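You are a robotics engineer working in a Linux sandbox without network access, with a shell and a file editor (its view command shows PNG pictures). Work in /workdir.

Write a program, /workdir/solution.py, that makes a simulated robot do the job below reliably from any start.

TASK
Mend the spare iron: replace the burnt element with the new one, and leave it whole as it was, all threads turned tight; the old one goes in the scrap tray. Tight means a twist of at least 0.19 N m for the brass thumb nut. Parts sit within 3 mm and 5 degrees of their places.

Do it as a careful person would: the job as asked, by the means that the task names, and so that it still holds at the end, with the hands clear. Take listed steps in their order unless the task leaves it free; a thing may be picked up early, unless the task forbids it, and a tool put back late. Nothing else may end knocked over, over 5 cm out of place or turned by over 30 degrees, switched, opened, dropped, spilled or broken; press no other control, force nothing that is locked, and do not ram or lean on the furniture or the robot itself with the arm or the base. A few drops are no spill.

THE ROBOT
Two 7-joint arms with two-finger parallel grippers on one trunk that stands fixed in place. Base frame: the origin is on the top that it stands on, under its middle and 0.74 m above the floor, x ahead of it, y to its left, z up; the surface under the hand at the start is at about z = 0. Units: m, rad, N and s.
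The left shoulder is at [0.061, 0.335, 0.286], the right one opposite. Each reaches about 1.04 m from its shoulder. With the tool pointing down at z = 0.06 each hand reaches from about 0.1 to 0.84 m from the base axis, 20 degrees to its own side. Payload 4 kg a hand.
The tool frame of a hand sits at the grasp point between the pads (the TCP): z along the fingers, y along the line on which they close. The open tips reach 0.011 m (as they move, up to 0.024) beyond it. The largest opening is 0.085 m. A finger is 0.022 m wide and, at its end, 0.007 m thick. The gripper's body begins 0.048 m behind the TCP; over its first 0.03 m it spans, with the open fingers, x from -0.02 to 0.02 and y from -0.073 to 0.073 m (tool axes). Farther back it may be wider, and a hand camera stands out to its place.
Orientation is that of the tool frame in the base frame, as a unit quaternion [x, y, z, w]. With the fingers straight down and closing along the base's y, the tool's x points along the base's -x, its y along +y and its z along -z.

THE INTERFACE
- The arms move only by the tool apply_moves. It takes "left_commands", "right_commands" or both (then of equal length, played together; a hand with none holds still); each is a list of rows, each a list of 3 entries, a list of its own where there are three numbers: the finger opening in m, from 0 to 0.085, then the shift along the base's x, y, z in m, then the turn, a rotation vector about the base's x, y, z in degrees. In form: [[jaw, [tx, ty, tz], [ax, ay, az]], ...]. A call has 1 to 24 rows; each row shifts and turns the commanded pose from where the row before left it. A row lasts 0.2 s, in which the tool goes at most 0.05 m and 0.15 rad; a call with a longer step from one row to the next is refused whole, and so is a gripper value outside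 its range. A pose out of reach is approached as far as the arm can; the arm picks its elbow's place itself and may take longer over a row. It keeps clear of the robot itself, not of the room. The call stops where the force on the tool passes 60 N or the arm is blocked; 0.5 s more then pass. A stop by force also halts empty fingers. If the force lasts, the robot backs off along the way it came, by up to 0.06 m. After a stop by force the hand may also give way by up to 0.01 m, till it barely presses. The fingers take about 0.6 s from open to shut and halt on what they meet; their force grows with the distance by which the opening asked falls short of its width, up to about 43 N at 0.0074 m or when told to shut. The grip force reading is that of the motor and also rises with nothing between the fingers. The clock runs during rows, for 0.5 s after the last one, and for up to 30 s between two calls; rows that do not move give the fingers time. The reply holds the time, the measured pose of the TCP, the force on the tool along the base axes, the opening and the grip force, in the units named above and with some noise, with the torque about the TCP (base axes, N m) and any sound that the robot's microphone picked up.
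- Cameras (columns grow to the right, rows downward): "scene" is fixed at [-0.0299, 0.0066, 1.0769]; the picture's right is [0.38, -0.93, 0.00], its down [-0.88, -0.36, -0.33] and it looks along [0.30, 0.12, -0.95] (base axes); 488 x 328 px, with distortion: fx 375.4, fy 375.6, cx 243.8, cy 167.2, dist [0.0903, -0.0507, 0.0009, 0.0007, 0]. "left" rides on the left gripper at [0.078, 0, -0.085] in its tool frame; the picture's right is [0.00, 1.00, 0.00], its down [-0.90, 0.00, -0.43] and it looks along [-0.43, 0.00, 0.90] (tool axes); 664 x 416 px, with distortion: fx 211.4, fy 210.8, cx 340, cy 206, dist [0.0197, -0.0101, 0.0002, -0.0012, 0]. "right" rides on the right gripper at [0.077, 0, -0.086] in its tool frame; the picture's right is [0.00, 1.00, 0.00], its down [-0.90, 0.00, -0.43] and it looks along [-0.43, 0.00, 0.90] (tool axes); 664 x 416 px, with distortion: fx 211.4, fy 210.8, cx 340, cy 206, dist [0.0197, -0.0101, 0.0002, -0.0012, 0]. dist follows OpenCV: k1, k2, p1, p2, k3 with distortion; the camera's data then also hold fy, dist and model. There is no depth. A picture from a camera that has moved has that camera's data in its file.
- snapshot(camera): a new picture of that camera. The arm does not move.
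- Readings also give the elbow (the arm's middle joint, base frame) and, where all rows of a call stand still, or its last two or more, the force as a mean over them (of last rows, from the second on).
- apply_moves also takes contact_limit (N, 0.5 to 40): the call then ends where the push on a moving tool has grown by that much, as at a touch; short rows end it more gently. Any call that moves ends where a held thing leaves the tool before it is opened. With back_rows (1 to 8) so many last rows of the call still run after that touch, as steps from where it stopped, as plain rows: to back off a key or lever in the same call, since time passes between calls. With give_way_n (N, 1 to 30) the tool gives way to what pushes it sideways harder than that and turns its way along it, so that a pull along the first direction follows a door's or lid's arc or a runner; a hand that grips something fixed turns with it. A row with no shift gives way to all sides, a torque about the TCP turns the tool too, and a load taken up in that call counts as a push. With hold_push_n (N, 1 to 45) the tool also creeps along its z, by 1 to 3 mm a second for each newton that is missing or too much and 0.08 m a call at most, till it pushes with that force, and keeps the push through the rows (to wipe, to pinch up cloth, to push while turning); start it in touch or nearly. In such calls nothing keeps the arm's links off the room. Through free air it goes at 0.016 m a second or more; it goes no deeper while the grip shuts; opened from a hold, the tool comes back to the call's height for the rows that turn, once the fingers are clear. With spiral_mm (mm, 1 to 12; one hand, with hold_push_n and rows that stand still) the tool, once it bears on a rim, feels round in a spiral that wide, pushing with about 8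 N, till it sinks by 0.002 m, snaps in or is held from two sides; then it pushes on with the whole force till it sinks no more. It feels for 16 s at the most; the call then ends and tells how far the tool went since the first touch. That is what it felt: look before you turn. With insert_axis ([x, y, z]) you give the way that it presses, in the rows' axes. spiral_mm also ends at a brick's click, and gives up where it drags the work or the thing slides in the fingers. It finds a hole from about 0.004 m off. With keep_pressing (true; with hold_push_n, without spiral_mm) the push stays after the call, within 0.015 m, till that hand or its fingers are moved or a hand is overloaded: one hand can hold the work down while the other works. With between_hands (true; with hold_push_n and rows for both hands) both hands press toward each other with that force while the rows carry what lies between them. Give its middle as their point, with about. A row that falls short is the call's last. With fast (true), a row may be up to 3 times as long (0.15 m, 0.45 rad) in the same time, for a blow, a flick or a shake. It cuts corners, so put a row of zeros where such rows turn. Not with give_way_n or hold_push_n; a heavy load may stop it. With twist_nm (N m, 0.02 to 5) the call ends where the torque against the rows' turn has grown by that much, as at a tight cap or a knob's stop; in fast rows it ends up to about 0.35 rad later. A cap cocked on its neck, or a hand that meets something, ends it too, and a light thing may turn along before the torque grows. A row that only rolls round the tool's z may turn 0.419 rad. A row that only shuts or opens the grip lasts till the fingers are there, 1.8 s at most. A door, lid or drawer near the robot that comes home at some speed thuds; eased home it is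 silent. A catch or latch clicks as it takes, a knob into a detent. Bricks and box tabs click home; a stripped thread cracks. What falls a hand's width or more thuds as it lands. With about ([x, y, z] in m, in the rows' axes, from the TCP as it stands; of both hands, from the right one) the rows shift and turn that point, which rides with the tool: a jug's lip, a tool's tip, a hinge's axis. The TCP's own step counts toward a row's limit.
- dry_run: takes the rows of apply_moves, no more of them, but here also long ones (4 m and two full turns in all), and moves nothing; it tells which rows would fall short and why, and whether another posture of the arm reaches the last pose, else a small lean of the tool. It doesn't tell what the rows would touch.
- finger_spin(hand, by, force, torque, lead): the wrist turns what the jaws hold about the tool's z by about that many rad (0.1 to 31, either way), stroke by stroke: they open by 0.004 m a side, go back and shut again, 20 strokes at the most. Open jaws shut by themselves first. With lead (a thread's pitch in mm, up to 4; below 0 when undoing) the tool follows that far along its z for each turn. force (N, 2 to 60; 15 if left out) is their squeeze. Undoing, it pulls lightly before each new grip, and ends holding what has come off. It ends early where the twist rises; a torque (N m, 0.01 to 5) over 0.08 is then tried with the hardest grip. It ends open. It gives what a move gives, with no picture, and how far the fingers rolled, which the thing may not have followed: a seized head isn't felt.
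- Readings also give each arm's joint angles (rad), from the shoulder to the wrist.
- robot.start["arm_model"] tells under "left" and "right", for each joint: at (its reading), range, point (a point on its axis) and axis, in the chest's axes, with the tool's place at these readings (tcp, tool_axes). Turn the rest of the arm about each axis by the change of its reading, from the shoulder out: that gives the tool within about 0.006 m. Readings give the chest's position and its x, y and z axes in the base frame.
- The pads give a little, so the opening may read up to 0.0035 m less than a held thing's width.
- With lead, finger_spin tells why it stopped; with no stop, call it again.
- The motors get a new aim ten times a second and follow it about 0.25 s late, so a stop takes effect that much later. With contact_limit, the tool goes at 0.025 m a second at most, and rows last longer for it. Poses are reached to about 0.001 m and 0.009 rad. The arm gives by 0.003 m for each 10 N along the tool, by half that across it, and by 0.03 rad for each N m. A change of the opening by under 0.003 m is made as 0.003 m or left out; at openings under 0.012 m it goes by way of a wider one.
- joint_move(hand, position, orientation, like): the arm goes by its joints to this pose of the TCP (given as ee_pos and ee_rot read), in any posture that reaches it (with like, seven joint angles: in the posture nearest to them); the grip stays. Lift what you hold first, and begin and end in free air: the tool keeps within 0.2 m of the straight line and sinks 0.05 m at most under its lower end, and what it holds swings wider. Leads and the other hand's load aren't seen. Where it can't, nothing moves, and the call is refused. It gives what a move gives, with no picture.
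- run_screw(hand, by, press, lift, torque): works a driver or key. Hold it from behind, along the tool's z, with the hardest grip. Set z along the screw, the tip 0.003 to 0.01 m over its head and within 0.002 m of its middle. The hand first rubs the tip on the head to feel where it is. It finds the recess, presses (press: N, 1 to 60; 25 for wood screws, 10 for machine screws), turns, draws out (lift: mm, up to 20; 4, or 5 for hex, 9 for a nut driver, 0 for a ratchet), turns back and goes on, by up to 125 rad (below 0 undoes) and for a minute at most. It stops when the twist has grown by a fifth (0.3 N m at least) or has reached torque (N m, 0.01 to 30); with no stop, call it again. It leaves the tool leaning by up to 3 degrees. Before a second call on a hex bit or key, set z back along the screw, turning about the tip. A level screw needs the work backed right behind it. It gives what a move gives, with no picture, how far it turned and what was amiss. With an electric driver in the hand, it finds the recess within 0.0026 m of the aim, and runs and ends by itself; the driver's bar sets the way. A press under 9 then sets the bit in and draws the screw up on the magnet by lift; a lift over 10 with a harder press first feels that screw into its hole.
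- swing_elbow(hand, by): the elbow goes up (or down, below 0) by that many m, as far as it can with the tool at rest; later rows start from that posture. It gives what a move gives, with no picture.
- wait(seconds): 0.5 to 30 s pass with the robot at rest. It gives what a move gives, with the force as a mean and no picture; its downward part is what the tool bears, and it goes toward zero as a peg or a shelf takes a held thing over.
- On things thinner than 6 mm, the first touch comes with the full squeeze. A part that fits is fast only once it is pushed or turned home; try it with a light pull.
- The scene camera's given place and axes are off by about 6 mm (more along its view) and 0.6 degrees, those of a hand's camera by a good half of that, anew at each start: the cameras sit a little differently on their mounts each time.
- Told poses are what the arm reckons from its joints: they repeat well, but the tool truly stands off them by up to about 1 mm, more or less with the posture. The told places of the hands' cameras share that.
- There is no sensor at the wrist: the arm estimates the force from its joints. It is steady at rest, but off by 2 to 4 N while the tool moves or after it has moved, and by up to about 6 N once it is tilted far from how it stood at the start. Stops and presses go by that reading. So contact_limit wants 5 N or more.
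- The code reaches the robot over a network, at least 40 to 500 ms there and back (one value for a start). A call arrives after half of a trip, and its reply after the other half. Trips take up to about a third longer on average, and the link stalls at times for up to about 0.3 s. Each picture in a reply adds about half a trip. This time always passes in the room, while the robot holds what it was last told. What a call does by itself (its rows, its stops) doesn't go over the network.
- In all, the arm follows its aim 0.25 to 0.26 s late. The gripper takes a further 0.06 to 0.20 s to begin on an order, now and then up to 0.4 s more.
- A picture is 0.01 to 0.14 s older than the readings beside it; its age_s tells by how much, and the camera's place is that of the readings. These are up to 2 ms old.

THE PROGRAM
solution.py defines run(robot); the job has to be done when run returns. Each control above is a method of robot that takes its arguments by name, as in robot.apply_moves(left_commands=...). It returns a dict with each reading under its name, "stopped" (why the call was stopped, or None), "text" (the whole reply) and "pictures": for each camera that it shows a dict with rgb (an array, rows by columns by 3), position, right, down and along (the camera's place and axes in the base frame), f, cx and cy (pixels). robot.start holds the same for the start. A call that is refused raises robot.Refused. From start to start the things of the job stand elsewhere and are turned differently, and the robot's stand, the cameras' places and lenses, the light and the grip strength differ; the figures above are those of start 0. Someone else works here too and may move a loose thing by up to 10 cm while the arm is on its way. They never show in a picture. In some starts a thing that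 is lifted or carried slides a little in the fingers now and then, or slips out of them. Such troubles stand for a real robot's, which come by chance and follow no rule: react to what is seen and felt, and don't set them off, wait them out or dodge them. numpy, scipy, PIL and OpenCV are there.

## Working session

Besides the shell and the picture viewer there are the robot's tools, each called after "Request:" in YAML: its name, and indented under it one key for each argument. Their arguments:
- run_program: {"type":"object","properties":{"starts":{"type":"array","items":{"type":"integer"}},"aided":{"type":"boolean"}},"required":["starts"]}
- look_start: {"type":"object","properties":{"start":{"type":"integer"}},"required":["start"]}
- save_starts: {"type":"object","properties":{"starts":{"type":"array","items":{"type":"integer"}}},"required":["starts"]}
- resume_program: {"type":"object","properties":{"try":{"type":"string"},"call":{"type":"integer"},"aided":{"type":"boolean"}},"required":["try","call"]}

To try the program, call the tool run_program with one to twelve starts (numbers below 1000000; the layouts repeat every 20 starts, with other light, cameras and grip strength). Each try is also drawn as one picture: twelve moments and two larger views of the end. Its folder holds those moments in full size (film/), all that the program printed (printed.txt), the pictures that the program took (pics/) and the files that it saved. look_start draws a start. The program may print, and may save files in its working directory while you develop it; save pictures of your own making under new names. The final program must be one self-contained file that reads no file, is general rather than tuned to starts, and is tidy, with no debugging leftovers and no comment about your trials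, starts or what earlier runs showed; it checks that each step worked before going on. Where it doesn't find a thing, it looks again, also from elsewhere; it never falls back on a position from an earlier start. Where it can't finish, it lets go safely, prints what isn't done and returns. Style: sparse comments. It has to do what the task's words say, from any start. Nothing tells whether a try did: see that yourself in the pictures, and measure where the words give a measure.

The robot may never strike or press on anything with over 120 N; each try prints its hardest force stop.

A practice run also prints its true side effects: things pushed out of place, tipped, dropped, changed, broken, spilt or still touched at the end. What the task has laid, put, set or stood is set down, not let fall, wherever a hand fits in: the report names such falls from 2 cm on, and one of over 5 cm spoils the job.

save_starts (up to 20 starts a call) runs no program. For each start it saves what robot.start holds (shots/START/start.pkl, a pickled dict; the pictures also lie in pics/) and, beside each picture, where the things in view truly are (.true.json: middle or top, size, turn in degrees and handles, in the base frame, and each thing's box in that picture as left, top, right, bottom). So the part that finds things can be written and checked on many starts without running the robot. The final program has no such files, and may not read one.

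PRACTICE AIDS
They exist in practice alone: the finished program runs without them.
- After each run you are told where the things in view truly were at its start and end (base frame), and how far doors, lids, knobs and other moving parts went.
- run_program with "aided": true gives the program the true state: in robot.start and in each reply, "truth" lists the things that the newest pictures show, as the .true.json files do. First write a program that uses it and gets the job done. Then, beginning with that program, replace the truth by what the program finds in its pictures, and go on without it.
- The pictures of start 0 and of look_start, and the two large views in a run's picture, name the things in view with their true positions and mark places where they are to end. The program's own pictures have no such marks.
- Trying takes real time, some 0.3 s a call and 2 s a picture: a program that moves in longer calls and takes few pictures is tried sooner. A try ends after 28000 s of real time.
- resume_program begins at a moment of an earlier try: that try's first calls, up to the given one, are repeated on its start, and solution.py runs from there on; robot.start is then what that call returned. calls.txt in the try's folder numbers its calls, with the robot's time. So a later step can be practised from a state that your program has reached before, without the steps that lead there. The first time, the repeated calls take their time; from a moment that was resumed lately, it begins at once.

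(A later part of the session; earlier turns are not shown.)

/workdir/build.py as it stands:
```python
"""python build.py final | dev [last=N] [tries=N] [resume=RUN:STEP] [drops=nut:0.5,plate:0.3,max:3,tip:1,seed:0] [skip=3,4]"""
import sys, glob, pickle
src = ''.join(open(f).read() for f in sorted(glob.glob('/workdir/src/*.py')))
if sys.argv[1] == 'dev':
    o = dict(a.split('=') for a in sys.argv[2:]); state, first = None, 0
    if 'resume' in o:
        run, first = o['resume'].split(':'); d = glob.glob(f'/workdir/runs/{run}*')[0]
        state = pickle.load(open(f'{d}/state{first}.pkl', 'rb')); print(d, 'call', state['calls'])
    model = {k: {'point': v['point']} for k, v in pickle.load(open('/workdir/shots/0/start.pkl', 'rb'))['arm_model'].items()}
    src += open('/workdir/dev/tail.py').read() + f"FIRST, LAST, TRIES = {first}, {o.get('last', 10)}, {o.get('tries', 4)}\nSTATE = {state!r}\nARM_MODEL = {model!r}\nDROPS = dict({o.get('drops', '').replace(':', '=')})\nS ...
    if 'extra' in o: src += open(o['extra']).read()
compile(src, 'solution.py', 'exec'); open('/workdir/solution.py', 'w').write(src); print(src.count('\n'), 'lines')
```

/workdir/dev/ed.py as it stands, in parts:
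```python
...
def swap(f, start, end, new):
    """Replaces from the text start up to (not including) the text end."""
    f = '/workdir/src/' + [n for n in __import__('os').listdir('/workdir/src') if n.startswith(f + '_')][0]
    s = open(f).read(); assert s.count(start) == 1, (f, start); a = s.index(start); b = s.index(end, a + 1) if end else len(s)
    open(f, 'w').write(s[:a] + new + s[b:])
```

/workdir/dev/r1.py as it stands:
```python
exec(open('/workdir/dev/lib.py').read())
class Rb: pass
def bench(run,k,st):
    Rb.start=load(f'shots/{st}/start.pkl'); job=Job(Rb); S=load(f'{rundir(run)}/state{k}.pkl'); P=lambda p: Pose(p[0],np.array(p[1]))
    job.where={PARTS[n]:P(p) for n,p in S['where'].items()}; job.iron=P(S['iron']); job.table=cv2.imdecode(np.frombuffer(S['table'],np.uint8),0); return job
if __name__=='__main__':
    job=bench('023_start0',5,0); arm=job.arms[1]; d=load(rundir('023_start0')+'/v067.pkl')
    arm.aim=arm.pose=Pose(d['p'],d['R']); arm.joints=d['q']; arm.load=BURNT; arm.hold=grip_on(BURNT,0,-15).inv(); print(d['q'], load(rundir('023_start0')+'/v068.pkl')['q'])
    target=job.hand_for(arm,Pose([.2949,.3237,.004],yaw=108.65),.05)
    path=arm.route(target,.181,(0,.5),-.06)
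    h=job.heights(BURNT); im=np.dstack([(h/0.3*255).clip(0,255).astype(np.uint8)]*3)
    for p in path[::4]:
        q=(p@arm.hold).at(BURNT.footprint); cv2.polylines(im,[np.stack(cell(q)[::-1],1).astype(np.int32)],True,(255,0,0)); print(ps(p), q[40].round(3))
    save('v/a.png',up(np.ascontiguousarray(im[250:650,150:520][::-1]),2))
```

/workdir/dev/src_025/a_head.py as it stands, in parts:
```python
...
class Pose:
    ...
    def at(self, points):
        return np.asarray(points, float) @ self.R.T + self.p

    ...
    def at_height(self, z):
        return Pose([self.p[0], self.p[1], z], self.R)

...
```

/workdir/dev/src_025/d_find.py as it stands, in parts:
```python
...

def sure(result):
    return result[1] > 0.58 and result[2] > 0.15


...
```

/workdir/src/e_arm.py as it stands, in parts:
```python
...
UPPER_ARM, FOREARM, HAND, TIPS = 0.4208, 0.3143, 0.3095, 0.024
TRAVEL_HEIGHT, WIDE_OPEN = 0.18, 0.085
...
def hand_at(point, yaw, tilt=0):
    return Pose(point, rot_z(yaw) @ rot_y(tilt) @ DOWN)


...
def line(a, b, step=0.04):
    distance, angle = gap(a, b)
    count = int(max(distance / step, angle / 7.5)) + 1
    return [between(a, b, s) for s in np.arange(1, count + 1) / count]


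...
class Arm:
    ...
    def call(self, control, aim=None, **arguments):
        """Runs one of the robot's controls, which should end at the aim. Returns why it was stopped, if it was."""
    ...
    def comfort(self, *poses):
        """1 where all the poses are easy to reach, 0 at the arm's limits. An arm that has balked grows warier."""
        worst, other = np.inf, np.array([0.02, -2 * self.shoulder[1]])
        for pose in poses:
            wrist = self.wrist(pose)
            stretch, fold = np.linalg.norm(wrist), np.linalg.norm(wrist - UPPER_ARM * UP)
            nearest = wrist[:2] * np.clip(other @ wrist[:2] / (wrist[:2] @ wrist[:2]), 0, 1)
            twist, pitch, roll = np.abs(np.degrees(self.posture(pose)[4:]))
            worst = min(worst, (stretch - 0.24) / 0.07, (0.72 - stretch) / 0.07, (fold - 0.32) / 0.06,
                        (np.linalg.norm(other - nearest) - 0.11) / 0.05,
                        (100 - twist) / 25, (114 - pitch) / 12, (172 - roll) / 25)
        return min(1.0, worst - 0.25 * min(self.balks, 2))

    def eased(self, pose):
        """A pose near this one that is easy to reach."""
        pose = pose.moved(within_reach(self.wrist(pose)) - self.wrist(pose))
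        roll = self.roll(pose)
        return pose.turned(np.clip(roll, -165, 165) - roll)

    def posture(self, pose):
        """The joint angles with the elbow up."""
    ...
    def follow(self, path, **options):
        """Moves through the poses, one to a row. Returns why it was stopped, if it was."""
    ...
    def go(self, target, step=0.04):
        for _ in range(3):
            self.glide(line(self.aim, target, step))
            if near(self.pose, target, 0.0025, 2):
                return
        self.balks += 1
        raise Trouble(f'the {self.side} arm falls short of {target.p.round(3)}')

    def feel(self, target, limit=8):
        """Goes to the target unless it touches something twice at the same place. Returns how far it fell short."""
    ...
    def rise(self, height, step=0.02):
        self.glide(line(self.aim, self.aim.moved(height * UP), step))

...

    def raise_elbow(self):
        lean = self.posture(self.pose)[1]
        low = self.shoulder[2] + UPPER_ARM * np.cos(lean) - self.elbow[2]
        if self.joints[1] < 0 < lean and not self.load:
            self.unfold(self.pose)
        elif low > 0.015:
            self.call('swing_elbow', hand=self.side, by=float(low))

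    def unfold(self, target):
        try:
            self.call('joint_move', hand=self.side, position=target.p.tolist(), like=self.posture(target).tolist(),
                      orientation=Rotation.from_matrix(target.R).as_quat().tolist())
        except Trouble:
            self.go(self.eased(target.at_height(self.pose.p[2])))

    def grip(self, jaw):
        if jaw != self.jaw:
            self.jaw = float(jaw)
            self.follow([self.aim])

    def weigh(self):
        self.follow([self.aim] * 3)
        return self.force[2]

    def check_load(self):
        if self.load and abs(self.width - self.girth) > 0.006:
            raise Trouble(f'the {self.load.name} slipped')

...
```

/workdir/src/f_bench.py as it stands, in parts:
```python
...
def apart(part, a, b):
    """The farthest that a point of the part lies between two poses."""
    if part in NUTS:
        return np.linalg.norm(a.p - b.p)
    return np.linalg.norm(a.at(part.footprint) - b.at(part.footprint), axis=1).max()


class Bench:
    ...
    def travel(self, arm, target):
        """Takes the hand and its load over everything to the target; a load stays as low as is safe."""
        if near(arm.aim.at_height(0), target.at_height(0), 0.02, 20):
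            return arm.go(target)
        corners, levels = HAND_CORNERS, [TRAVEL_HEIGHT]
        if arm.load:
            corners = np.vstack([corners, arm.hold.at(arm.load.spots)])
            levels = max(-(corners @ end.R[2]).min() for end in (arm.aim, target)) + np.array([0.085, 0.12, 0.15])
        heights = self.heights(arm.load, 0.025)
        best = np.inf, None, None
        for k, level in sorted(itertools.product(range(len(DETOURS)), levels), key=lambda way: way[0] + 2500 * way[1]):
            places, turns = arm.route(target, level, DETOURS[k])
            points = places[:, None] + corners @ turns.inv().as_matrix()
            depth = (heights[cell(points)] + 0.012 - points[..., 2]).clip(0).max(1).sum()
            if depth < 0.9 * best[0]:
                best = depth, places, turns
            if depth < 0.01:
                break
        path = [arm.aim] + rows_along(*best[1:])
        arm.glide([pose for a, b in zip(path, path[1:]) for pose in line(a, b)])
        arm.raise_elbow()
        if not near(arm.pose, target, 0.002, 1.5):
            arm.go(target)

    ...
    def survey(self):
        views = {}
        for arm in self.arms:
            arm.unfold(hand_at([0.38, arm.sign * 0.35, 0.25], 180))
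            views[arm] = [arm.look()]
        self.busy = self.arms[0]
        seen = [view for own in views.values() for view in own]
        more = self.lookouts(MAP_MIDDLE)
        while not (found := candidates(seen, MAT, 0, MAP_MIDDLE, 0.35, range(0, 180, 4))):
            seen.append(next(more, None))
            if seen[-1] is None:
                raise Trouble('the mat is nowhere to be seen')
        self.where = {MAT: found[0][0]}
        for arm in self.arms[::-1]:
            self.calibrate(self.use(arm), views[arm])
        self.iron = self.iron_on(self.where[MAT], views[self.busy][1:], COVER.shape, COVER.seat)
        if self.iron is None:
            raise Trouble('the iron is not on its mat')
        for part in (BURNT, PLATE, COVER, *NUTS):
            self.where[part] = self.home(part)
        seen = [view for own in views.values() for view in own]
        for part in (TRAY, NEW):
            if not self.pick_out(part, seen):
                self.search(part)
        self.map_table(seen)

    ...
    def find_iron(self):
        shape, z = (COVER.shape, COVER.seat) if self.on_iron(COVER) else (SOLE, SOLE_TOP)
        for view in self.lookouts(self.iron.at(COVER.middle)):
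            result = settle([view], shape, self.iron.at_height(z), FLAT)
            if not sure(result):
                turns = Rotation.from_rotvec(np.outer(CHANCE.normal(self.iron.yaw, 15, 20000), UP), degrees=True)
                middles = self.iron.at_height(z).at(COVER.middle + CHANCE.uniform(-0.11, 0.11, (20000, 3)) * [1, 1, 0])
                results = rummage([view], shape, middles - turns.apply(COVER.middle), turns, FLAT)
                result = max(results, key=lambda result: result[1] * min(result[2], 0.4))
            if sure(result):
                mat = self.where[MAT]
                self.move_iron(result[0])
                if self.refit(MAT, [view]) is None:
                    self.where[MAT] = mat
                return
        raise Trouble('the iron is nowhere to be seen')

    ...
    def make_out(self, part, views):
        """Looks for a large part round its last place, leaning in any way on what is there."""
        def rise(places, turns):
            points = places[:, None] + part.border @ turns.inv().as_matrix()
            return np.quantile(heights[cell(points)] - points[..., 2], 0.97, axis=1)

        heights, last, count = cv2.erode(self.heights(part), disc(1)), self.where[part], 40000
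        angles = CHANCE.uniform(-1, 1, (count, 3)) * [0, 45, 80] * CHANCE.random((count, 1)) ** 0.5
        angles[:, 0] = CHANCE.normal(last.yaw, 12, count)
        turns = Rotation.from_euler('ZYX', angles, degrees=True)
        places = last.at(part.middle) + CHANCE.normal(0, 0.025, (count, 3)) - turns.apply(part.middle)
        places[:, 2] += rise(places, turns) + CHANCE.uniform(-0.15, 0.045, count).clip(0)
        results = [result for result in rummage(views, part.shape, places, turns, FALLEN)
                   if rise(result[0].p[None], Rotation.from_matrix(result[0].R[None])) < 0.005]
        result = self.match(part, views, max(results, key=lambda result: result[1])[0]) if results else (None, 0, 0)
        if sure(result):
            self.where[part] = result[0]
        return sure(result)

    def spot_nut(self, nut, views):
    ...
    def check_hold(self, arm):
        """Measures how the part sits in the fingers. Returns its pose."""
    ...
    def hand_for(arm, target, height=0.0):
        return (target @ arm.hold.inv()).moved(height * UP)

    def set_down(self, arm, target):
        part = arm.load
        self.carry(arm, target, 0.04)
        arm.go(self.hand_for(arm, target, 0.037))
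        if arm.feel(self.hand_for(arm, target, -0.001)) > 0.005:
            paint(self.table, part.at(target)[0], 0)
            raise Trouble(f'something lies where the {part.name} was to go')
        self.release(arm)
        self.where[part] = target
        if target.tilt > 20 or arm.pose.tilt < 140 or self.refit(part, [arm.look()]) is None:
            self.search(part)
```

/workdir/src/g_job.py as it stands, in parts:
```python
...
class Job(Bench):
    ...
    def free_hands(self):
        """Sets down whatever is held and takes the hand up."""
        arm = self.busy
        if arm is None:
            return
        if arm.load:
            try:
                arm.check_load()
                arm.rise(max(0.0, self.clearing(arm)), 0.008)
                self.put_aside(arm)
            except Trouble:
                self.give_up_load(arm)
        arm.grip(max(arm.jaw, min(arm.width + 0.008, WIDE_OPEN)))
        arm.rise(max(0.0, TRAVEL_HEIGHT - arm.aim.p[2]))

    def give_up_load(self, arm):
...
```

```bash
cd /workdir && cat > dev/e32.py <<'EOF'
import sys; sys.path.insert(0,'dev'); from ed import *
swap('e', "    def raise_elbow(self):", "    def grip(self, jaw):", '''    def raise_elbow(self):
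        low = self.shoulder[2] + UPPER_ARM * np.cos(self.posture(self.pose)[1]) - self.elbow[2]
        if low > 0.015:
            self.call('swing_elbow', hand=self.side, by=float(low))

    def contorted(self):
        return self.joints[5] < 0 or self.joints[1] < 0 < self.posture(self.pose)[1]

    def unfold(self):
        """Brings the raised arm into an easy posture."""
        target = hand_at([0.38, self.sign * 0.35, 0.25], 180)
        try:
            self.call('joint_move', hand=self.side, position=target.p.tolist(), like=self.posture(target).tolist(),
                      orientation=Rotation.from_matrix(target.R).as_quat().tolist())
        except Trouble:
            self.go(self.eased(target.at_height(self.pose.p[2])))

    def straighten(self):
        """Takes the empty hand up, easing the wrist if it has to, and unfolds the arm."""
        above = self.aim.at_height(0.25)
        if self.follow(line(self.aim, above, 0.02)):
            yaw = above.yaw + 0.25 * self.sign * np.degrees(self.joints[6])
            self.follow(line(self.aim, self.eased(hand_at(above.p, yaw))))
        if self.pose.p[2] > 0.2:
            self.unfold()

''')
sub('e', '''            twist, pitch, roll = np.abs(np.degrees(self.posture(pose)[4:]))
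''', '''            twist, pitch, roll = np.abs(np.degrees(self.posture(pose)[4:]))
            pitch = max(pitch, np.degrees(self.posture(self.eased(pose.at_height(TRAVEL_HEIGHT)))[5]))
''')
sub('f', "arm.unfold(hand_at([0.38, arm.sign * 0.35, 0.25], 180))", "arm.unfold()")
sub('f', '''            return arm.go(target)
        corners, levels''', '''            return arm.go(target)
        if arm.contorted() and not arm.load:
            arm.straighten()
        corners, levels''')
sub('g', '''        arm.rise(max(0.0, TRAVEL_HEIGHT - arm.aim.p[2]))
''', '''        if arm.balks:
            arm.straighten()
        arm.rise(max(0.0, TRAVEL_HEIGHT - arm.aim.p[2]))
''')
sub('d', '''def sure(result):
    return result[1] > 0.58 and result[2] > 0.15''', '''def sure(result, least=0.58):
    return result[1] > least and result[2] > 0.15''')
sub('f', '''if results else (None, 0, 0)
        if sure(result):
            self.where[part] = result[0]
        return sure(result)
''', '''if results else (None, 0, 0)
        if sure(result, 0.52):
            self.where[part] = result[0]
        return sure(result, 0.52)
''')
sub('f', '''        if not sure(result):
            return None
        self.where[part] = result[0]
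        return apart(part, before, result[0])
''', '''        moved = apart(part, before, result[0])
        if not sure(result):
            return 0.0 if sure(result, 0.42) and moved < 0.002 else None
        self.where[part] = result[0]
        return moved
''')
sub('f', '''        if arm.feel(self.hand_for(arm, target, -0.001)) > 0.005:
            paint''', '''        short = arm.feel(self.hand_for(arm, target, -0.001))
        if short > 0.005 and (self.check_hold(arm).at(part.middle) - target.at(part.middle))[2] > 0.004:
            paint''')
EOF
python dev/e32.py && python build.py final && timeout 550 python dev/f4.py 8 && timeout 300 python dev/f2.py 1 8 | cut -c1-150
```

```text
1682 lines
[0, 1, 2, 3, 4, 5, 6, 7, 8, 9, 10, 11, 12, 13, 14, 15, 16, 17, 18]
2 1 (210.2 -422.9 0.0 y-148.61 t0.00) | right y-90 t20 c0.51 | (228.9 -328.0 0.0 y-90.04 t0.00) | left y180 t10 c0.79 | end c1.00 0.2s
2 3 (216.7 -431.5 0.0 y-131.45 t0.00) | right y-90 t20 c0.84 | (228.9 -328.0 0.0 y-90.04 t0.00) | left y180 t10 c0.79 | end c1.00 0.2s
8 7 (172.2 -425.4 0.0 y-49.15 t0.00) | right y180 t15 c0.45 | end c0.18 0.0s
{1: 150, 2: 2}
--- 024_start14 99 (164.1 103.8 12.4 y147.31 t90.00) in iron [  18. -117.   -8.]
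   right grip (-16.5 0.0 18.5 y180.00 t120.00) hand (148.5 113.8 28.8 y-32.69 t150.00) girth 0.025 roll 53 comfort 0.73  0.5s
     set (495.0 93.9 4.6 y-0.00 t15.00) hand (483.9 93.9 26.7 y180.00 t135.00) roll -64 comfort 0.44
   left grip (-4.7 -1.3 27.4 y15.00 t165.00) hand (497.5 92.7 32.3 y14.51 t176.13) girth 0.025 roll -135 comfort 1.00  1.2s
     set (420.0 -106.1 1.1 y165.05 t5.00) hand (422.5 -106.1 28.7 y180.00 t170.00) roll 46 comfort 1.00
   left grip (0.0 0.0 28.0 y-45.00 t180.00) hand (417.6 -106.1 29.0 y120.09 t175.00) girth 0.025 roll -7 comfort 1.00 ready 1.2s
--- 024_start0 9 (372.4 -170.5 14.0 y-165.16 t180.00) in iron [344.  90.  -6.]
   left grip (-4.5 4.5 -13.9 y135.00 t30.00) hand (369.2 -176.0 27.9 y59.84 t150.00) girth 0.025 roll -50 comfort 0.57  1.4s
     set (395.0 -124.6 17.1 y-14.51 t105.00) hand (383.2 -124.6 26.7 y180.00 t135.00) roll 77 comfort 0.86
   left grip (-13.4 13.4 7.0 y45.00 t90.00) hand (406.7 -124.6 33.6 y90.00 t165.00) girth 0.014 roll -43 comfort 1.00  0.5s
     set (420.0 -54.6 12.4 y90.00 t90.00) hand (420.0 -47.6 31.4 y180.00 t180.00) roll 46 comfort 1.00
   left grip (-11.6 11.6 18.5 y135.00 t120.00) hand (420.0 -36.1 28.8 y-90.00 t150.00) girth 0.025 roll 120 comfort 0.95  0.5s
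     set (410.0 -69.6 4.6 y44.01 t15.00) hand (398.9 -69.6 26.7 y180.00 t135.00) roll 73 comfort 0.41
   left grip (0.0 0.0 28.0 y90.00 t180.00) hand (417.2 -69.6 31.7 y135.99 t165.00) girth 0.025 roll -2 comfort 1.00 ready 1.2s
--- 024_start2 9 (419.4 -227.0 12.4 y-29.77 t90.00) in iron [200. 191.  -8.]
   left grip (-19.0 0.0 7.0 y90.00 t90.00) hand (425.4 -230.5 31.4 y60.23 t180.00) girth 0.014 roll -63 comfort 0.69  0.5s
     set (395.0 -254.9 12.4 y90.00 t90.00) hand (395.0 -247.9 31.4 y180.00 t180.00) roll 60 comfort 0.71
   left grip (-16.5 0.0 18.5 y180.00 t120.00) hand (395.0 -236.4 28.8 y-90.00 t150.00) girth 0.025 roll 141 comfort 1.00  0.5s
     set (420.0 -254.9 4.6 y-0.00 t15.00) hand (408.9 -254.9 26.7 y180.00 t135.00) roll 77 comfort 0.47
   left grip (-4.7 1.3 27.4 y-15.00 t165.00) hand (422.5 -253.6 32.3 y-14.51 t176.13) girth 0.025 roll -137 comfort 0.67  1.2s
     set (375.0 -239.9 1.1 y-165.05 t5.00) hand (377.5 -239.9 28.7 y180.00 t170.00) roll 57 comfort 0.54
   left grip (0.0 0.0 28.0 y-75.00 t180.00) hand (372.6 -239.9 29.0 y120.09 t175.00) girth 0.025 roll 3 comfort 1.00 ready 1.2s
--- 024_start9 3 (339.6 -124.6 21.4 y22.45 t90.00) in iron [146.  60.   1.]
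   left grip (-18.4 0.0 23.1 y180.00 t120.00) hand (360.9 -115.8 39.8 y-157.55 t150.00) girth 0.025 roll 63 comfort 1.00  0.5s
     set (420.0 -206.2 3.2 y-0.00 t15.00) hand (408.2 -206.2 30.3 y180.00 t135.00) roll 76 comfort 1.00
   left grip (-3.5 3.5 27.4 y135.00 t165.00) hand (423.7 -202.8 30.5 y135.99 t168.63) girth 0.025 roll 7 comfort 1.00  1.2s
     set (229.7 -206.2 9.0 y44.01 t0.00) hand (224.8 -206.2 36.4 y179.01 t165.00) roll 80 comfort 0.62
   left grip (0.0 0.0 28.0 y60.00 t180.00) hand (229.7 -206.2 37.0 y104.01 t180.00) girth 0.025 roll -4 comfort 1.00 ready 1.4s
--- 024_start10 10 (205.0 44.8 21.4 y-52.12 t90.00) in iron [ 34. -73.   1.]
   left grip (-15.0 0.0 21.1 y180.00 t120.00) hand (218.0 28.1 36.3 y127.88 t150.00) girth 0.025 roll 7 comfort 1.00  0.5s
     set (420.0 -148.8 3.2 y-0.00 t15.00) hand (411.0 -148.8 27.5 y180.00 t135.00) roll 75 comfort 0.96
   left grip (0.0 0.0 28.0 y165.00 t180.00) hand (427.2 -148.8 30.3 y165.49 t165.00) girth 0.025 roll 32 comfort 0.90 ready 1.2s
--- 024_start14 99 (363.6 20.5 9.0 y98.66 t0.00) in iron [102.  82. -11.]
   left grip (0.0 0.0 28.0 y60.00 t180.00) hand (363.6 20.5 37.0 y158.66 t180.00) girth 0.025 roll 24 comfort 1.00 ready 1.4s
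--- 024_start0 9 (182.1 91.4 12.4 y-70.18 t90.00) in iron [  82. -100.   -8.]
   left grip (-20.3 -5.4 9.0 y-165.00 t90.00) hand (180.0 81.1 32.7 y109.82 t165.00) girth 0.025 roll 11 comfort 0.62  0.5s
     set (375.0 -114.6 12.3 y-0.00 t90.00) hand (384.0 -114.6 33.3 y180.00 t180.00) roll 54 comfort 1.00
   left grip (-15.9 -4.3 18.5 y-165.00 t120.00) hand (393.5 -114.6 28.7 y180.00 t150.00) girth 0.025 roll 42 comfort 0.85  0.5s
     set (410.0 -69.6 4.6 y-14.51 t15.00) hand (398.9 -69.6 26.7 y180.00 t135.00) roll 73 comfort 0.41
   left grip (0.0 0.0 28.0 y150.00 t180.00) hand (417.2 -69.6 31.7 y135.99 t165.00) girth 0.025 roll -2 comfort 1.00 ready 1.2s
--- 024_start2 9 (80.4 -104.0 12.4 y-37.90 t90.00) in iron [  77. -148.   -8.]
   left grip (-19.0 0.0 7.0 y90.00 t90.00) hand (85.9 -108.3 31.4 y52.10 t180.00) girth 0.014 roll -41 comfort 1.00  0.5s
     set (395.0 -254.9 12.4 y90.00 t90.00) hand (395.0 -247.9 31.4 y180.00 t180.00) roll 60 comfort 0.71
   left grip (-16.5 0.0 18.5 y180.00 t120.00) hand (395.0 -236.4 28.8 y-90.00 t150.00) girth 0.025 roll 141 comfort 1.00  0.5s
     set (420.0 -254.9 4.6 y-0.00 t15.00) hand (408.9 -254.9 26.7 y180.00 t135.00) roll 77 comfort 0.47
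   left grip (-4.7 1.3 27.4 y-15.00 t165.00) hand (422.5 -253.6 32.3 y-14.51 t176.13) girth 0.025 roll -137 comfort 0.67  1.2s
     set (375.0 -239.9 1.1 y-165.05 t5.00) hand (377.5 -239.9 28.7 y180.00 t170.00) roll 57 comfort 0.54
   left grip (0.0 0.0 28.0 y-75.00 t180.00) hand (372.6 -239.9 29.0 y120.09 t175.00) girth 0.025 roll 3 comfort 1.00 ready 1.2s
```

```bash
cd /workdir && cp -r src dev/src_027 && python build.py dev tries=7 drops=nut:0.25,plate:0.45,cover:0.45,burnt:0.35,new:0.45,max:3,seed:1
```

```text
1817 lines
```

Request:
run_program:
  starts: [20,23,28,39,21,24,26,32,34,36,37,38]
  aided: true

```text
start 20: the program ran to its end; ended at 1115 s after 581 calls; force stops 0; side effects: none; picture: runs/027_start20/film.png
truly, at the start (base frame, m): new element middle [0.344, -0.241, 0.012], turned -9.0 degrees; iron cover middle [0.28, 0.072, 0.072], turned -90.0 degrees; brass thumb nut middle [0.28, 0.173, 0.064], turned -90.0 degrees; brass thumb nut middle [0.28, -0.008, 0.064], turned -90.0 degrees; scrap tray top [0.261, 0.416, 0.004], turned -71.0 degrees; iron leaflet middle [0.615, 0.121, 0.133], turned -92.0 degrees; scrap tray middle [0.261, 0.416, 0.014], turned -71.0 degrees; rubber service mat middle [0.28, 0.07, 0.005], turned -90.0 degrees; soleplate middle [0.28, 0.072, 0.038], turned -90.0 degrees
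truly, at the end (base frame, m): iron cover middle [0.28, 0.073, 0.072], turned -91.0 degrees; brass thumb nut middle [0.281, 0.174, 0.064], turned 113.0 degrees; brass thumb nut middle [0.279, -0.007, 0.064], turned 115.0 degrees; burnt element middle [0.262, 0.418, 0.016], turned -71.0 degrees; scrap tray top [0.261, 0.417, 0.004], turned -71.0 degrees; rubber service mat middle [0.28, 0.071, 0.005], turned -90.0 degrees; soleplate middle [0.28, 0.073, 0.038], turned -91.0 degrees; scrap tray middle [0.261, 0.417, 0.014], turned -71.0 degrees; iron leaflet middle [0.615, 0.121, 0.133], turned -92.0 degrees
injected drop of burnt element (332.6 142.0 85.4 y143.26 t0.33)
Trying to put the burnt element in the scrap tray: the burnt element slipped.
injected drop of new element (265.3 -169.6 85.6 y60.52 t0.25)
Trying to fit the new element: the new element slipped.
injected drop of pressure plate (377.0 81.6 86.3 y-90.32 t0.37)
Trying to fit the pressure plate: the pressure plate slipped.
step 10 ok t 1112.5 calls 579
The iron is mended.

start 23: the program ran to its end; ended at 982 s after 440 calls; force stops 0; side effects: none; picture: runs/027_start23/film.png
truly, at the start (base frame, m): new element middle [0.276, -0.294, 0.012], turned -106.0 degrees; iron cover middle [0.28, 0.072, 0.072], turned -90.0 degrees; brass thumb nut middle [0.28, 0.173, 0.064], turned -90.0 degrees; brass thumb nut middle [0.28, -0.008, 0.064], turned -90.0 degrees; scrap tray top [0.286, 0.432, 0.004], turned -73.0 degrees; scrap tray middle [0.286, 0.432, 0.014], turned -73.0 degrees; iron leaflet middle [0.618, 0.107, 0.133], turned -91.0 degrees; soleplate middle [0.28, 0.072, 0.038], turned -90.0 degrees; rubber service mat middle [0.28, 0.07, 0.005], turned -90.0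 degrees
truly, at the end (base frame, m): new element middle [0.276, -0.294, 0.012], turned -106.0 degrees; pressure plate middle [0.427, -0.061, 0.013], turned -89.0 degrees; iron cover middle [0.441, 0.187, 0.05], turned -90.0 degrees; brass thumb nut middle [0.332, -0.054, 0.016], turned -13.0 degrees; brass thumb nut middle [0.232, -0.055, 0.016], turned -16.0 degrees; burnt element middle [0.356, 0.113, 0.027], turned -84.0 degrees; scrap tray top [0.286, 0.432, 0.004], turned -73.0 degrees; striped t-shirt middle [0.218, -0.661, 0.032], its own corners (two of the hem, then the upper outer ends) [[0.139, -0.665, 0.001], [0.211, -0.657, 0.001], [0.268, -0.759, 0.001], [0.164, -0.584, 0.001]], the middle of its top edge [0.302, -0.683, 0.005], 20% lying open; scrap tray middle [0.286, 0.432, 0.014], turned -73.0 degrees
Trying to take the heel nut off: the heel nut slipped.
injected drop of pressure plate (426.6 38.9 84.9 y-89.53 t0.26)
Trying to take the pressure plate off: the pressure plate slipped.
Trying to put the burnt element in the scrap tray: the burnt element slipped.
injected drop of burnt element (294.6 203.5 85.5 y-89.71 t0.06)
Trying to put the burnt element in the scrap tray: the burnt element slipped.
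Trying to put the burnt element in the scrap tray: something is in the way of the burnt element.
Trying to put the burnt element in the scrap tray: the burnt element is nowhere to be seen.
Trying to put the burnt element in the scrap tray: the burnt element is nowhere to be seen.
Trying to put the burnt element in the scrap tray: the burnt element is nowhere to be seen.
Trying to put the burnt element in the scrap tray: the burnt element is nowhere to be seen.
step 5 FAILED t 978.1 calls 439
Not done: put the burnt element in the scrap tray; fit the new element; fit the pressure plate; fit the cover; screw the heel nut on tight; screw the nose nut on tight

start 28: the program ran to its end; ended at 1070 s after 636 calls; force stops 0; side effects: none; picture: runs/027_start28/film.png
truly, at the start (base frame, m): new element middle [0.273, -0.459, 0.012], turned -43.0 degrees; iron cover middle [0.23, -0.128, 0.072], turned -90.0 degrees; brass thumb nut middle [0.23, -0.027, 0.064], turned -90.0 degrees; brass thumb nut middle [0.23, -0.208, 0.064], turned -90.0 degrees; scrap tray top [0.233, 0.227, 0.004], turned -85.0 degrees; iron leaflet middle [0.574, -0.13, 0.133], turned -90.0 degrees; soleplate middle [0.23, -0.128, 0.038], turned -90.0 degrees
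truly, at the end (base frame, m): iron cover middle [0.233, -0.126, 0.072], turned -90.0 degrees; brass thumb nut middle [0.232, -0.025, 0.064], turned -142.0 degrees; brass thumb nut middle [0.232, -0.206, 0.064], turned -45.0 degrees; burnt element middle [0.233, 0.227, 0.016], turned -85.0 degrees; scrap tray top [0.233, 0.227, 0.004], turned -85.0 degrees; rubber service mat middle [0.231, -0.129, 0.005], turned -90.0 degrees; soleplate middle [0.232, -0.127, 0.038], turned -90.0 degrees; striped t-shirt middle [0.168, -0.861, 0.032], its own corners (two of the hem, then the upper outer ends) [[0.089, -0.865, 0.001], [0.161, -0.857, 0.001], [0.217, -0.959, 0.001], [0.113, -0.784, 0.001]], the middle of its top edge [0.252, -0.883, 0.005], 20% lying open; iron leaflet middle [0.574, -0.13, 0.133], turned -90.0 degrees
injected drop of burnt element (231.9 -27.9 82.5 y-90.08 t0.11)
Trying to put the burnt element in the scrap tray: the burnt element slipped.
injected drop of new element (200.4 -391.7 62.4 y-42.66 t0.07)
Trying to fit the new element: the new element slipped.
injected drop of new element (221.0 -358.8 85.8 y-48.90 t0.20)
Trying to fit the new element: the new element slipped.
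Trying to fit the new element: the left arm was stopped: it fell short.
step 10 ok t 1067.5 calls 634
The iron is mended.

start 39: the program ran to its end; ended at 1155 s after 695 calls; force stops 0; side effects: none; picture: runs/027_start39/film.png
truly, at the start (base frame, m): new element middle [0.322, -0.356, 0.012], turned 17.0 degrees; iron cover middle [0.28, -0.028, 0.072], turned -90.0 degrees; brass thumb nut middle [0.28, 0.073, 0.064], turned -90.0 degrees; brass thumb nut middle [0.28, -0.108, 0.064], turned -90.0 degrees; scrap tray top [0.263, 0.325, 0.004], turned -99.0 degrees; iron leaflet middle [0.616, -0.014, 0.133], turned -86.0 degrees; scrap tray middle [0.263, 0.325, 0.014], turned -99.0 degrees; soleplate middle [0.28, -0.028, 0.038], turned -90.0 degrees; rubber service mat middle [0.28, -0.03, 0.005], turned -90.0 degrees
truly, at the end (base frame, m): pressure plate middle [0.276, -0.027, 0.036], turned -91.0 degrees; iron cover middle [0.275, -0.03, 0.072], turned -91.0 degrees; brass thumb nut middle [0.277, 0.072, 0.064], turned -55.0 degrees; brass thumb nut middle [0.275, -0.109, 0.064], turned -166.0 degrees; burnt element middle [0.263, 0.323, 0.016], turned 81.0 degrees; scrap tray top [0.263, 0.325, 0.004], turned -99.0 degrees; rubber service mat middle [0.279, -0.03, 0.005], turned -90.0 degrees; soleplate middle [0.276, -0.03, 0.038], turned -91.0 degrees; iron leaflet middle [0.616, -0.014, 0.133], turned -86.0 degrees; scrap tray middle [0.263, 0.325, 0.014], turned -99.0 degrees
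injected drop of heel nut (356.7 5.9 84.2 y-155.99 t0.14)
Trying to take the heel nut off: the heel nut slipped.
injected drop of heel nut (418.3 -158.7 62.0 y45.41 t0.15)
Trying to take the heel nut off: the heel nut slipped.
injected drop of heel nut (370.9 -162.7 91.3 y-56.54 t171.73)
Trying to take the heel nut off: the heel nut slipped.
step 10 ok t 1152.5 calls 693
The iron is mended.

start 21: the program ran to its end; ended at 1063 s after 595 calls; force stops 0; side effects: none; picture: runs/027_start21/film.png
truly, at the start (base frame, m): new element middle [0.312, -0.454, 0.012], turned -21.0 degrees; iron cover middle [0.28, -0.128, 0.072], turned -90.0 degrees; brass thumb nut middle [0.28, -0.027, 0.064], turned -90.0 degrees; brass thumb nut middle [0.28, -0.208, 0.064], turned -90.0 degrees; scrap tray top [0.295, 0.229, 0.004], turned -107.0 degrees; iron leaflet middle [0.63, -0.148, 0.133], turned -91.0 degrees; soleplate middle [0.28, -0.128, 0.038], turned -90.0 degrees; rubber service mat middle [0.28, -0.13, 0.005], turned -90.0 degrees; scrap tray middle [0.295, 0.229, 0.014], turned -107.0 degrees
truly, at the end (base frame, m): iron cover middle [0.278, -0.127, 0.072], turned -90.0 degrees; brass thumb nut middle [0.279, -0.026, 0.064], turned -148.0 degrees; brass thumb nut middle [0.278, -0.207, 0.064], turned 4.0 degrees; burnt element middle [0.295, 0.23, 0.016], turned 73.0 degrees; scrap tray top [0.295, 0.229, 0.004], turned -107.0 degrees; rubber service mat middle [0.279, -0.13, 0.005], turned -90.0 degrees; soleplate middle [0.278, -0.128, 0.038], turned -90.0 degrees; striped t-shirt middle [0.218, -0.861, 0.032], its own corners (two of the hem, then the upper outer ends) [[0.139, -0.865, 0.001], [0.211, -0.857,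 0.001], [0.268, -0.959, 0.001], [0.164, -0.784, 0.001]], the middle of its top edge [0.302, -0.883, 0.005], 20% lying open; iron leaflet middle [0.63, -0.148, 0.133], turned -91.0 degrees
injected drop of nose nut (239.2 -246.3 84.9 y-166.33 t0.24)
Trying to take the nose nut off: the nose nut slipped.
injected drop of pressure plate (354.6 -95.7 85.5 y-91.58 t0.14)
Trying to take the pressure plate off: the pressure plate slipped.
injected drop of pressure plate (379.8 -120.0 99.9 y-81.71 t8.35)
Trying to take the pressure plate off: the pressure plate slipped.
step 10 ok t 1060.2 calls 593
The iron is mended.

start 24: the program ran to its end; ended at 1042 s after 605 calls; force stops 0; side effects: none; picture: runs/027_start24/film.png
truly, at the start (base frame, m): new element middle [0.352, -0.299, 0.012], turned -27.0 degrees; iron cover middle [0.28, 0.072, 0.072], turned -90.0 degrees; brass thumb nut middle [0.28, 0.173, 0.064], turned -90.0 degrees; brass thumb nut middle [0.28, -0.008, 0.064], turned -90.0 degrees; scrap tray top [0.252, 0.43, 0.004], turned -76.0 degrees; soleplate middle [0.28, 0.072, 0.038], turned -90.0 degrees; rubber service mat middle [0.28, 0.07, 0.005], turned -90.0 degrees; iron leaflet middle [0.622, 0.043, 0.133], turned -90.0 degrees; scrap tray middle [0.252, 0.43, 0.014], turned -76.0 degrees
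truly, at the end (base frame, m): iron cover middle [0.279, 0.07, 0.072], turned -90.0 degrees; brass thumb nut middle [0.28, 0.172, 0.064], turned 126.0 degrees; brass thumb nut middle [0.278, -0.009, 0.064], turned 115.0 degrees; burnt element middle [0.252, 0.431, 0.016], turned -76.0 degrees; scrap tray top [0.252, 0.43, 0.004], turned -76.0 degrees; rubber service mat middle [0.28, 0.07, 0.005], turned -90.0 degrees; soleplate middle [0.279, 0.071, 0.038], turned -91.0 degrees; scrap tray middle [0.252, 0.43, 0.014], turned -76.0 degrees; iron leaflet middle [0.622, 0.043, 0.133], turned -90.0 degrees
injected drop of pressure plate (280.5 172.6 53.3 y-90.16 t0.26)
Trying to take the pressure plate off: the pressure plate slipped.
injected drop of pressure plate (353.3 104.5 85.2 y-90.25 t0.21)
Trying to take the pressure plate off: the pressure plate slipped.
injected drop of burnt element (311.9 217.3 85.5 y136.78 t0.35)
Trying to put the burnt element in the scrap tray: the burnt element slipped.
step 10 ok t 1039.8 calls 603
The iron is mended.

start 26: the program ran to its end; ended at 1317 s after 678 calls; force stops 0; side effects: none; picture: runs/027_start26/film.png
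truly, at the start (base frame, m): new element middle [0.268, -0.319, 0.012], turned 139.0 degrees; iron cover middle [0.28, -0.028, 0.072], turned -90.0 degrees; brass thumb nut middle [0.28, 0.073, 0.064], turned -90.0 degrees; brass thumb nut middle [0.28, -0.108, 0.064], turned -90.0 degrees; scrap tray top [0.333, 0.321, 0.004], turned -76.0 degrees; iron leaflet middle [0.626, -0.069, 0.133], turned -90.0 degrees; scrap tray middle [0.333, 0.321, 0.014], turned -76.0 degrees; soleplate middle [0.28, -0.028, 0.038], turned -90.0 degrees; rubber service mat middle [0.28, -0.03, 0.005], turned -90.0 degrees
truly, at the end (base frame, m): iron cover middle [0.279, -0.026, 0.072], turned -90.0 degrees; brass thumb nut middle [0.278, -0.106, 0.064], turned -166.0 degrees; burnt element middle [0.333, 0.322, 0.016], turned 104.0 degrees; scrap tray top [0.333, 0.321, 0.004], turned -76.0 degrees; rubber service mat middle [0.28, -0.029, 0.005], turned -90.0 degrees; soleplate middle [0.279, -0.027, 0.038], turned -90.0 degrees; iron leaflet middle [0.626, -0.069, 0.133], turned -90.0 degrees; scrap tray middle [0.333, 0.321, 0.014], turned -76.0 degrees
injected drop of heel nut (340.5 59.1 84.7 y-142.44 t0.26)
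Trying to take the heel nut off: the heel nut slipped.
injected drop of heel nut (451.2 27.2 85.3 y49.97 t0.06)
Trying to take the heel nut off: the heel nut slipped.
Trying to take the heel nut off: the heel nut is not where the fingers should hold it.
injected drop of cover (369.6 124.8 85.5 y-89.13 t0.11)
Trying to take the cover off: the cover slipped.
step 10 ok t 1314.2 calls 676
The iron is mended.

start 32: the program ran to its end; ended at 999 s after 551 calls; force stops 0; side effects: none; picture: runs/027_start32/film.png
truly, at the start (base frame, m): new element middle [0.308, -0.253, 0.012], turned -152.0 degrees; iron cover middle [0.28, 0.072, 0.072], turned -90.0 degrees; brass thumb nut middle [0.28, 0.173, 0.064], turned -90.0 degrees; brass thumb nut middle [0.28, -0.008, 0.064], turned -90.0 degrees; scrap tray top [0.28, 0.394, 0.004], turned -70.0 degrees; soleplate middle [0.28, 0.072, 0.038], turned -90.0 degrees; rubber service mat middle [0.28, 0.07, 0.005], turned -90.0 degrees; iron leaflet middle [0.617, 0.065, 0.133], turned -94.0 degrees; scrap tray middle [0.28, 0.394, 0.014], turned -70.0 degrees
truly, at the end (base frame, m): iron cover middle [0.279, 0.071, 0.072], turned -90.0 degrees; brass thumb nut middle [0.279, 0.173, 0.064], turned 26.0 degrees; brass thumb nut middle [0.278, -0.008, 0.064], turned 54.0 degrees; burnt element middle [0.281, 0.396, 0.016], turned 110.0 degrees; scrap tray top [0.28, 0.394, 0.004], turned -70.0 degrees; rubber service mat middle [0.28, 0.07, 0.005], turned -90.0 degrees; soleplate middle [0.279, 0.071, 0.038], turned -90.0 degrees; iron leaflet middle [0.617, 0.065, 0.133], turned -94.0 degrees; scrap tray middle [0.28, 0.394, 0.014], turned -70.0 degrees
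injected drop of cover (397.0 245.7 84.6 y-88.11 t0.29)
Trying to take the cover off: the cover slipped.
step 10 ok t 996.4 calls 549
The iron is mended.

start 34: the program ran to its end; ended at 1181 s after 688 calls; force stops 0; side effects: none; picture: runs/027_start34/film.png
truly, at the start (base frame, m): new element middle [0.309, -0.29, 0.012], turned -19.0 degrees; iron cover middle [0.28, 0.022, 0.072], turned -90.0 degrees; brass thumb nut middle [0.28, 0.123, 0.064], turned -90.0 degrees; brass thumb nut middle [0.28, -0.058, 0.064], turned -90.0 degrees; scrap tray top [0.269, 0.343, 0.004], turned -101.0 degrees; iron leaflet middle [0.618, -0.003, 0.133], turned -89.0 degrees; rubber service mat middle [0.28, 0.02, 0.005], turned -90.0 degrees; soleplate middle [0.28, 0.022, 0.038], turned -90.0 degrees; scrap tray middle [0.269, 0.343, 0.014], turned -101.0 degrees
truly, at the end (base frame, m): iron cover middle [0.277, 0.024, 0.072], turned -90.0 degrees; brass thumb nut middle [0.278, -0.057, 0.064], turned 91.0 degrees; burnt element middle [0.269, 0.343, 0.016], turned 78.0 degrees; rubber service mat middle [0.279, 0.021, 0.005], turned -90.0 degrees; soleplate middle [0.278, 0.023, 0.038], turned -90.0 degrees; striped t-shirt middle [0.218, -0.711, 0.032], its own corners (two of the hem, then the upper outer ends) [[0.139, -0.715, 0.001], [0.211, -0.707, 0.001], [0.268, -0.809, 0.001], [0.164, -0.634, 0.001]], the middle of its top edge [0.302, -0.733, 0.005], 20% lying open; iron leaflet middle [0.618, -0.003, 0.133], turned -89.0 degrees; scrap tray middle [0.267, 0.344, 0.014], turned -102.0 degrees
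injected drop of nose nut (269.1 -67.4 85.0 y-118.98 t0.09)
Trying to take the nose nut off: the nose nut slipped.
injected drop of cover (378.7 204.4 84.6 y-89.44 t0.33)
Trying to take the cover off: the cover slipped.
injected drop of cover (429.4 246.9 66.0 y-90.01 t0.12)
Trying to take the cover off: the cover slipped.
step 10 ok t 1178.2 calls 686
The iron is mended.

start 36: the program ran to its end; ended at 963 s after 585 calls; force stops 0; side effects: none; picture: runs/027_start36/film.png
truly, at the start (base frame, m): new element middle [0.273, -0.253, 0.012], turned 41.0 degrees; iron cover middle [0.28, 0.022, 0.072], turned -90.0 degrees; brass thumb nut middle [0.28, 0.123, 0.064], turned -90.0 degrees; brass thumb nut middle [0.28, -0.058, 0.064], turned -90.0 degrees; scrap tray top [0.315, 0.377, 0.004], turned -105.0 degrees; iron leaflet middle [0.628, 0.04, 0.133], turned -91.0 degrees; rubber service mat middle [0.28, 0.02, 0.005], turned -90.0 degrees; soleplate middle [0.28, 0.022, 0.038], turned -90.0 degrees; scrap tray middle [0.315, 0.377, 0.014], turned -105.0 degrees
truly, at the end (base frame, m): iron cover middle [0.282, 0.021, 0.072], turned -89.0 degrees; brass thumb nut middle [0.282, 0.122, 0.064], turned -163.0 degrees; brass thumb nut middle [0.283, -0.059, 0.064], turned 57.0 degrees; burnt element middle [0.316, 0.377, 0.016], turned -105.0 degrees; scrap tray top [0.315, 0.377, 0.004], turned -105.0 degrees; rubber service mat middle [0.281, 0.02, 0.005], turned -90.0 degrees; soleplate middle [0.282, 0.021, 0.038], turned -90.0 degrees; striped t-shirt middle [0.218, -0.711, 0.032], its own corners (two of the hem, then the upper outer ends) [[0.139, -0.715, 0.001], [0.211, -0.707, 0.001], [0.268, -0.809, 0.001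], [0.164, -0.634, 0.001]], the middle of its top edge [0.302, -0.733, 0.005], 20% lying open; iron leaflet middle [0.628, 0.04, 0.133], turned -91.0 degrees
injected drop of nose nut (259.4 -81.2 84.6 y-139.14 t0.12)
Trying to take the nose nut off: the nose nut slipped.
injected drop of nose nut (231.1 -106.3 49.1 y149.77 t0.03)
Trying to take the nose nut off: the nose nut slipped.
injected drop of pressure plate (354.5 52.8 84.4 y-89.96 t0.17)
Trying to take the pressure plate off: the pressure plate slipped.
step 10 ok t 961.2 calls 583
The iron is mended.

start 37: the program ran to its end; ended at 1371 s after 596 calls; force stops 0; side effects: none; picture: runs/027_start37/film.png
truly, at the start (base frame, m): new element middle [0.269, -0.318, 0.012], turned 150.0 degrees; iron cover middle [0.28, -0.028, 0.072], turned -90.0 degrees; brass thumb nut middle [0.28, 0.073, 0.064], turned -90.0 degrees; brass thumb nut middle [0.28, -0.108, 0.064], turned -90.0 degrees; scrap tray top [0.3, 0.282, 0.004], turned -83.0 degrees; iron leaflet middle [0.633, -0.059, 0.133], turned -90.0 degrees; scrap tray middle [0.3, 0.282, 0.014], turned -83.0 degrees; soleplate middle [0.28, -0.028, 0.038], turned -90.0 degrees; rubber service mat middle [0.28, -0.03, 0.005], turned -90.0 degrees
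truly, at the end (base frame, m): new element middle [0.28, -0.03, 0.033], turned -90.0 degrees; pressure plate middle [0.281, -0.029, 0.036], turned -90.0 degrees; iron cover middle [0.494, 0.053, 0.032], turned -98.0 degrees; brass thumb nut middle [0.33, -0.156, 0.016], turned 104.0 degrees; brass thumb nut middle [0.23, -0.155, 0.016], turned 104.0 degrees; burnt element middle [0.3, 0.282, 0.016], turned 97.0 degrees; scrap tray top [0.3, 0.282, 0.004], turned -83.0 degrees; striped t-shirt middle [0.218, -0.761, 0.032], its own corners (two of the hem, then the upper outer ends) [[0.139, -0.765, 0.001], [0.211, -0.757, 0.001], [0.267, -0.859, 0.001], [0.163, -0.684, 0.001]], the middle of its top edge [0.302, -0.783, 0.005], 20% lying open; scrap tray middle [0.3, 0.282, 0.014], turned -83.0 degrees
injected drop of cover (430.1 175.3 85.8 y-89.58 t0.41)
Trying to take the cover off: the cover slipped.
injected drop of cover (431.6 175.0 85.1 y-90.16 t0.24)
Trying to fit the cover: the cover slipped.
injected drop of cover (379.3 149.1 100.6 y-95.00 t9.37)
Trying to fit the cover: the cover slipped.
Trying to fit the cover: the cover is nowhere to be seen.
Trying to fit the cover: the cover is nowhere to be seen.
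Trying to fit the cover: the cover is nowhere to be seen.
Trying to fit the cover: the cover is nowhere to be seen.
Trying to fit the cover: the cover is nowhere to be seen.
step 8 FAILED t 1367.0 calls 595
Not done: fit the cover; screw the heel nut on tight; screw the nose nut on tight

start 38: the program ran to its end; ended at 1228 s after 665 calls; force stops 0; side effects: none; picture: runs/027_start38/film.png
truly, at the start (base frame, m): new element middle [0.268, -0.281, 0.012], turned -153.0 degrees; iron cover middle [0.28, 0.072, 0.072], turned -90.0 degrees; brass thumb nut middle [0.28, 0.173, 0.064], turned -90.0 degrees; brass thumb nut middle [0.28, -0.008, 0.064], turned -90.0 degrees; scrap tray top [0.264, 0.429, 0.004], turned -80.0 degrees; scrap tray middle [0.264, 0.429, 0.014], turned -80.0 degrees; soleplate middle [0.28, 0.072, 0.038], turned -90.0 degrees; rubber service mat middle [0.28, 0.07, 0.005], turned -90.0 degrees; iron leaflet middle [0.62, 0.077, 0.133], turned -93.0 degrees
truly, at the end (base frame, m): iron cover middle [0.28, 0.074, 0.072], turned -90.0 degrees; brass thumb nut middle [0.281, 0.174, 0.064], turned 111.0 degrees; brass thumb nut middle [0.281, -0.007, 0.064], turned 121.0 degrees; burnt element middle [0.265, 0.429, 0.016], turned -80.0 degrees; scrap tray top [0.264, 0.429, 0.004], turned -80.0 degrees; rubber service mat middle [0.28, 0.071, 0.005], turned -90.0 degrees; soleplate middle [0.281, 0.073, 0.038], turned -90.0 degrees; scrap tray middle [0.264, 0.429, 0.014], turned -80.0 degrees; iron leaflet middle [0.62, 0.077, 0.133], turned -93.0 degrees
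injected drop of cover (380.0 257.7 85.8 y-89.22 t0.34)
Trying to take the cover off: the cover slipped.
injected drop of burnt element (330.6 340.1 85.9 y-86.47 t0.10)
Trying to put the burnt element in the scrap tray: the burnt element slipped.
Trying to put the burnt element in the scrap tray: the burnt element is nowhere to be seen.
Trying to put the burnt element in the scrap tray: the burnt element is nowhere to be seen.
Trying to put the burnt element in the scrap tray: the burnt element is nowhere to be seen.
injected drop of nose nut (230.7 -54.0 77.8 y179.80 t0.22)
Trying to screw the nose nut on tight: the nose nut slipped.
step 10 ok t 1225.8 calls 663
The iron is mended.
```

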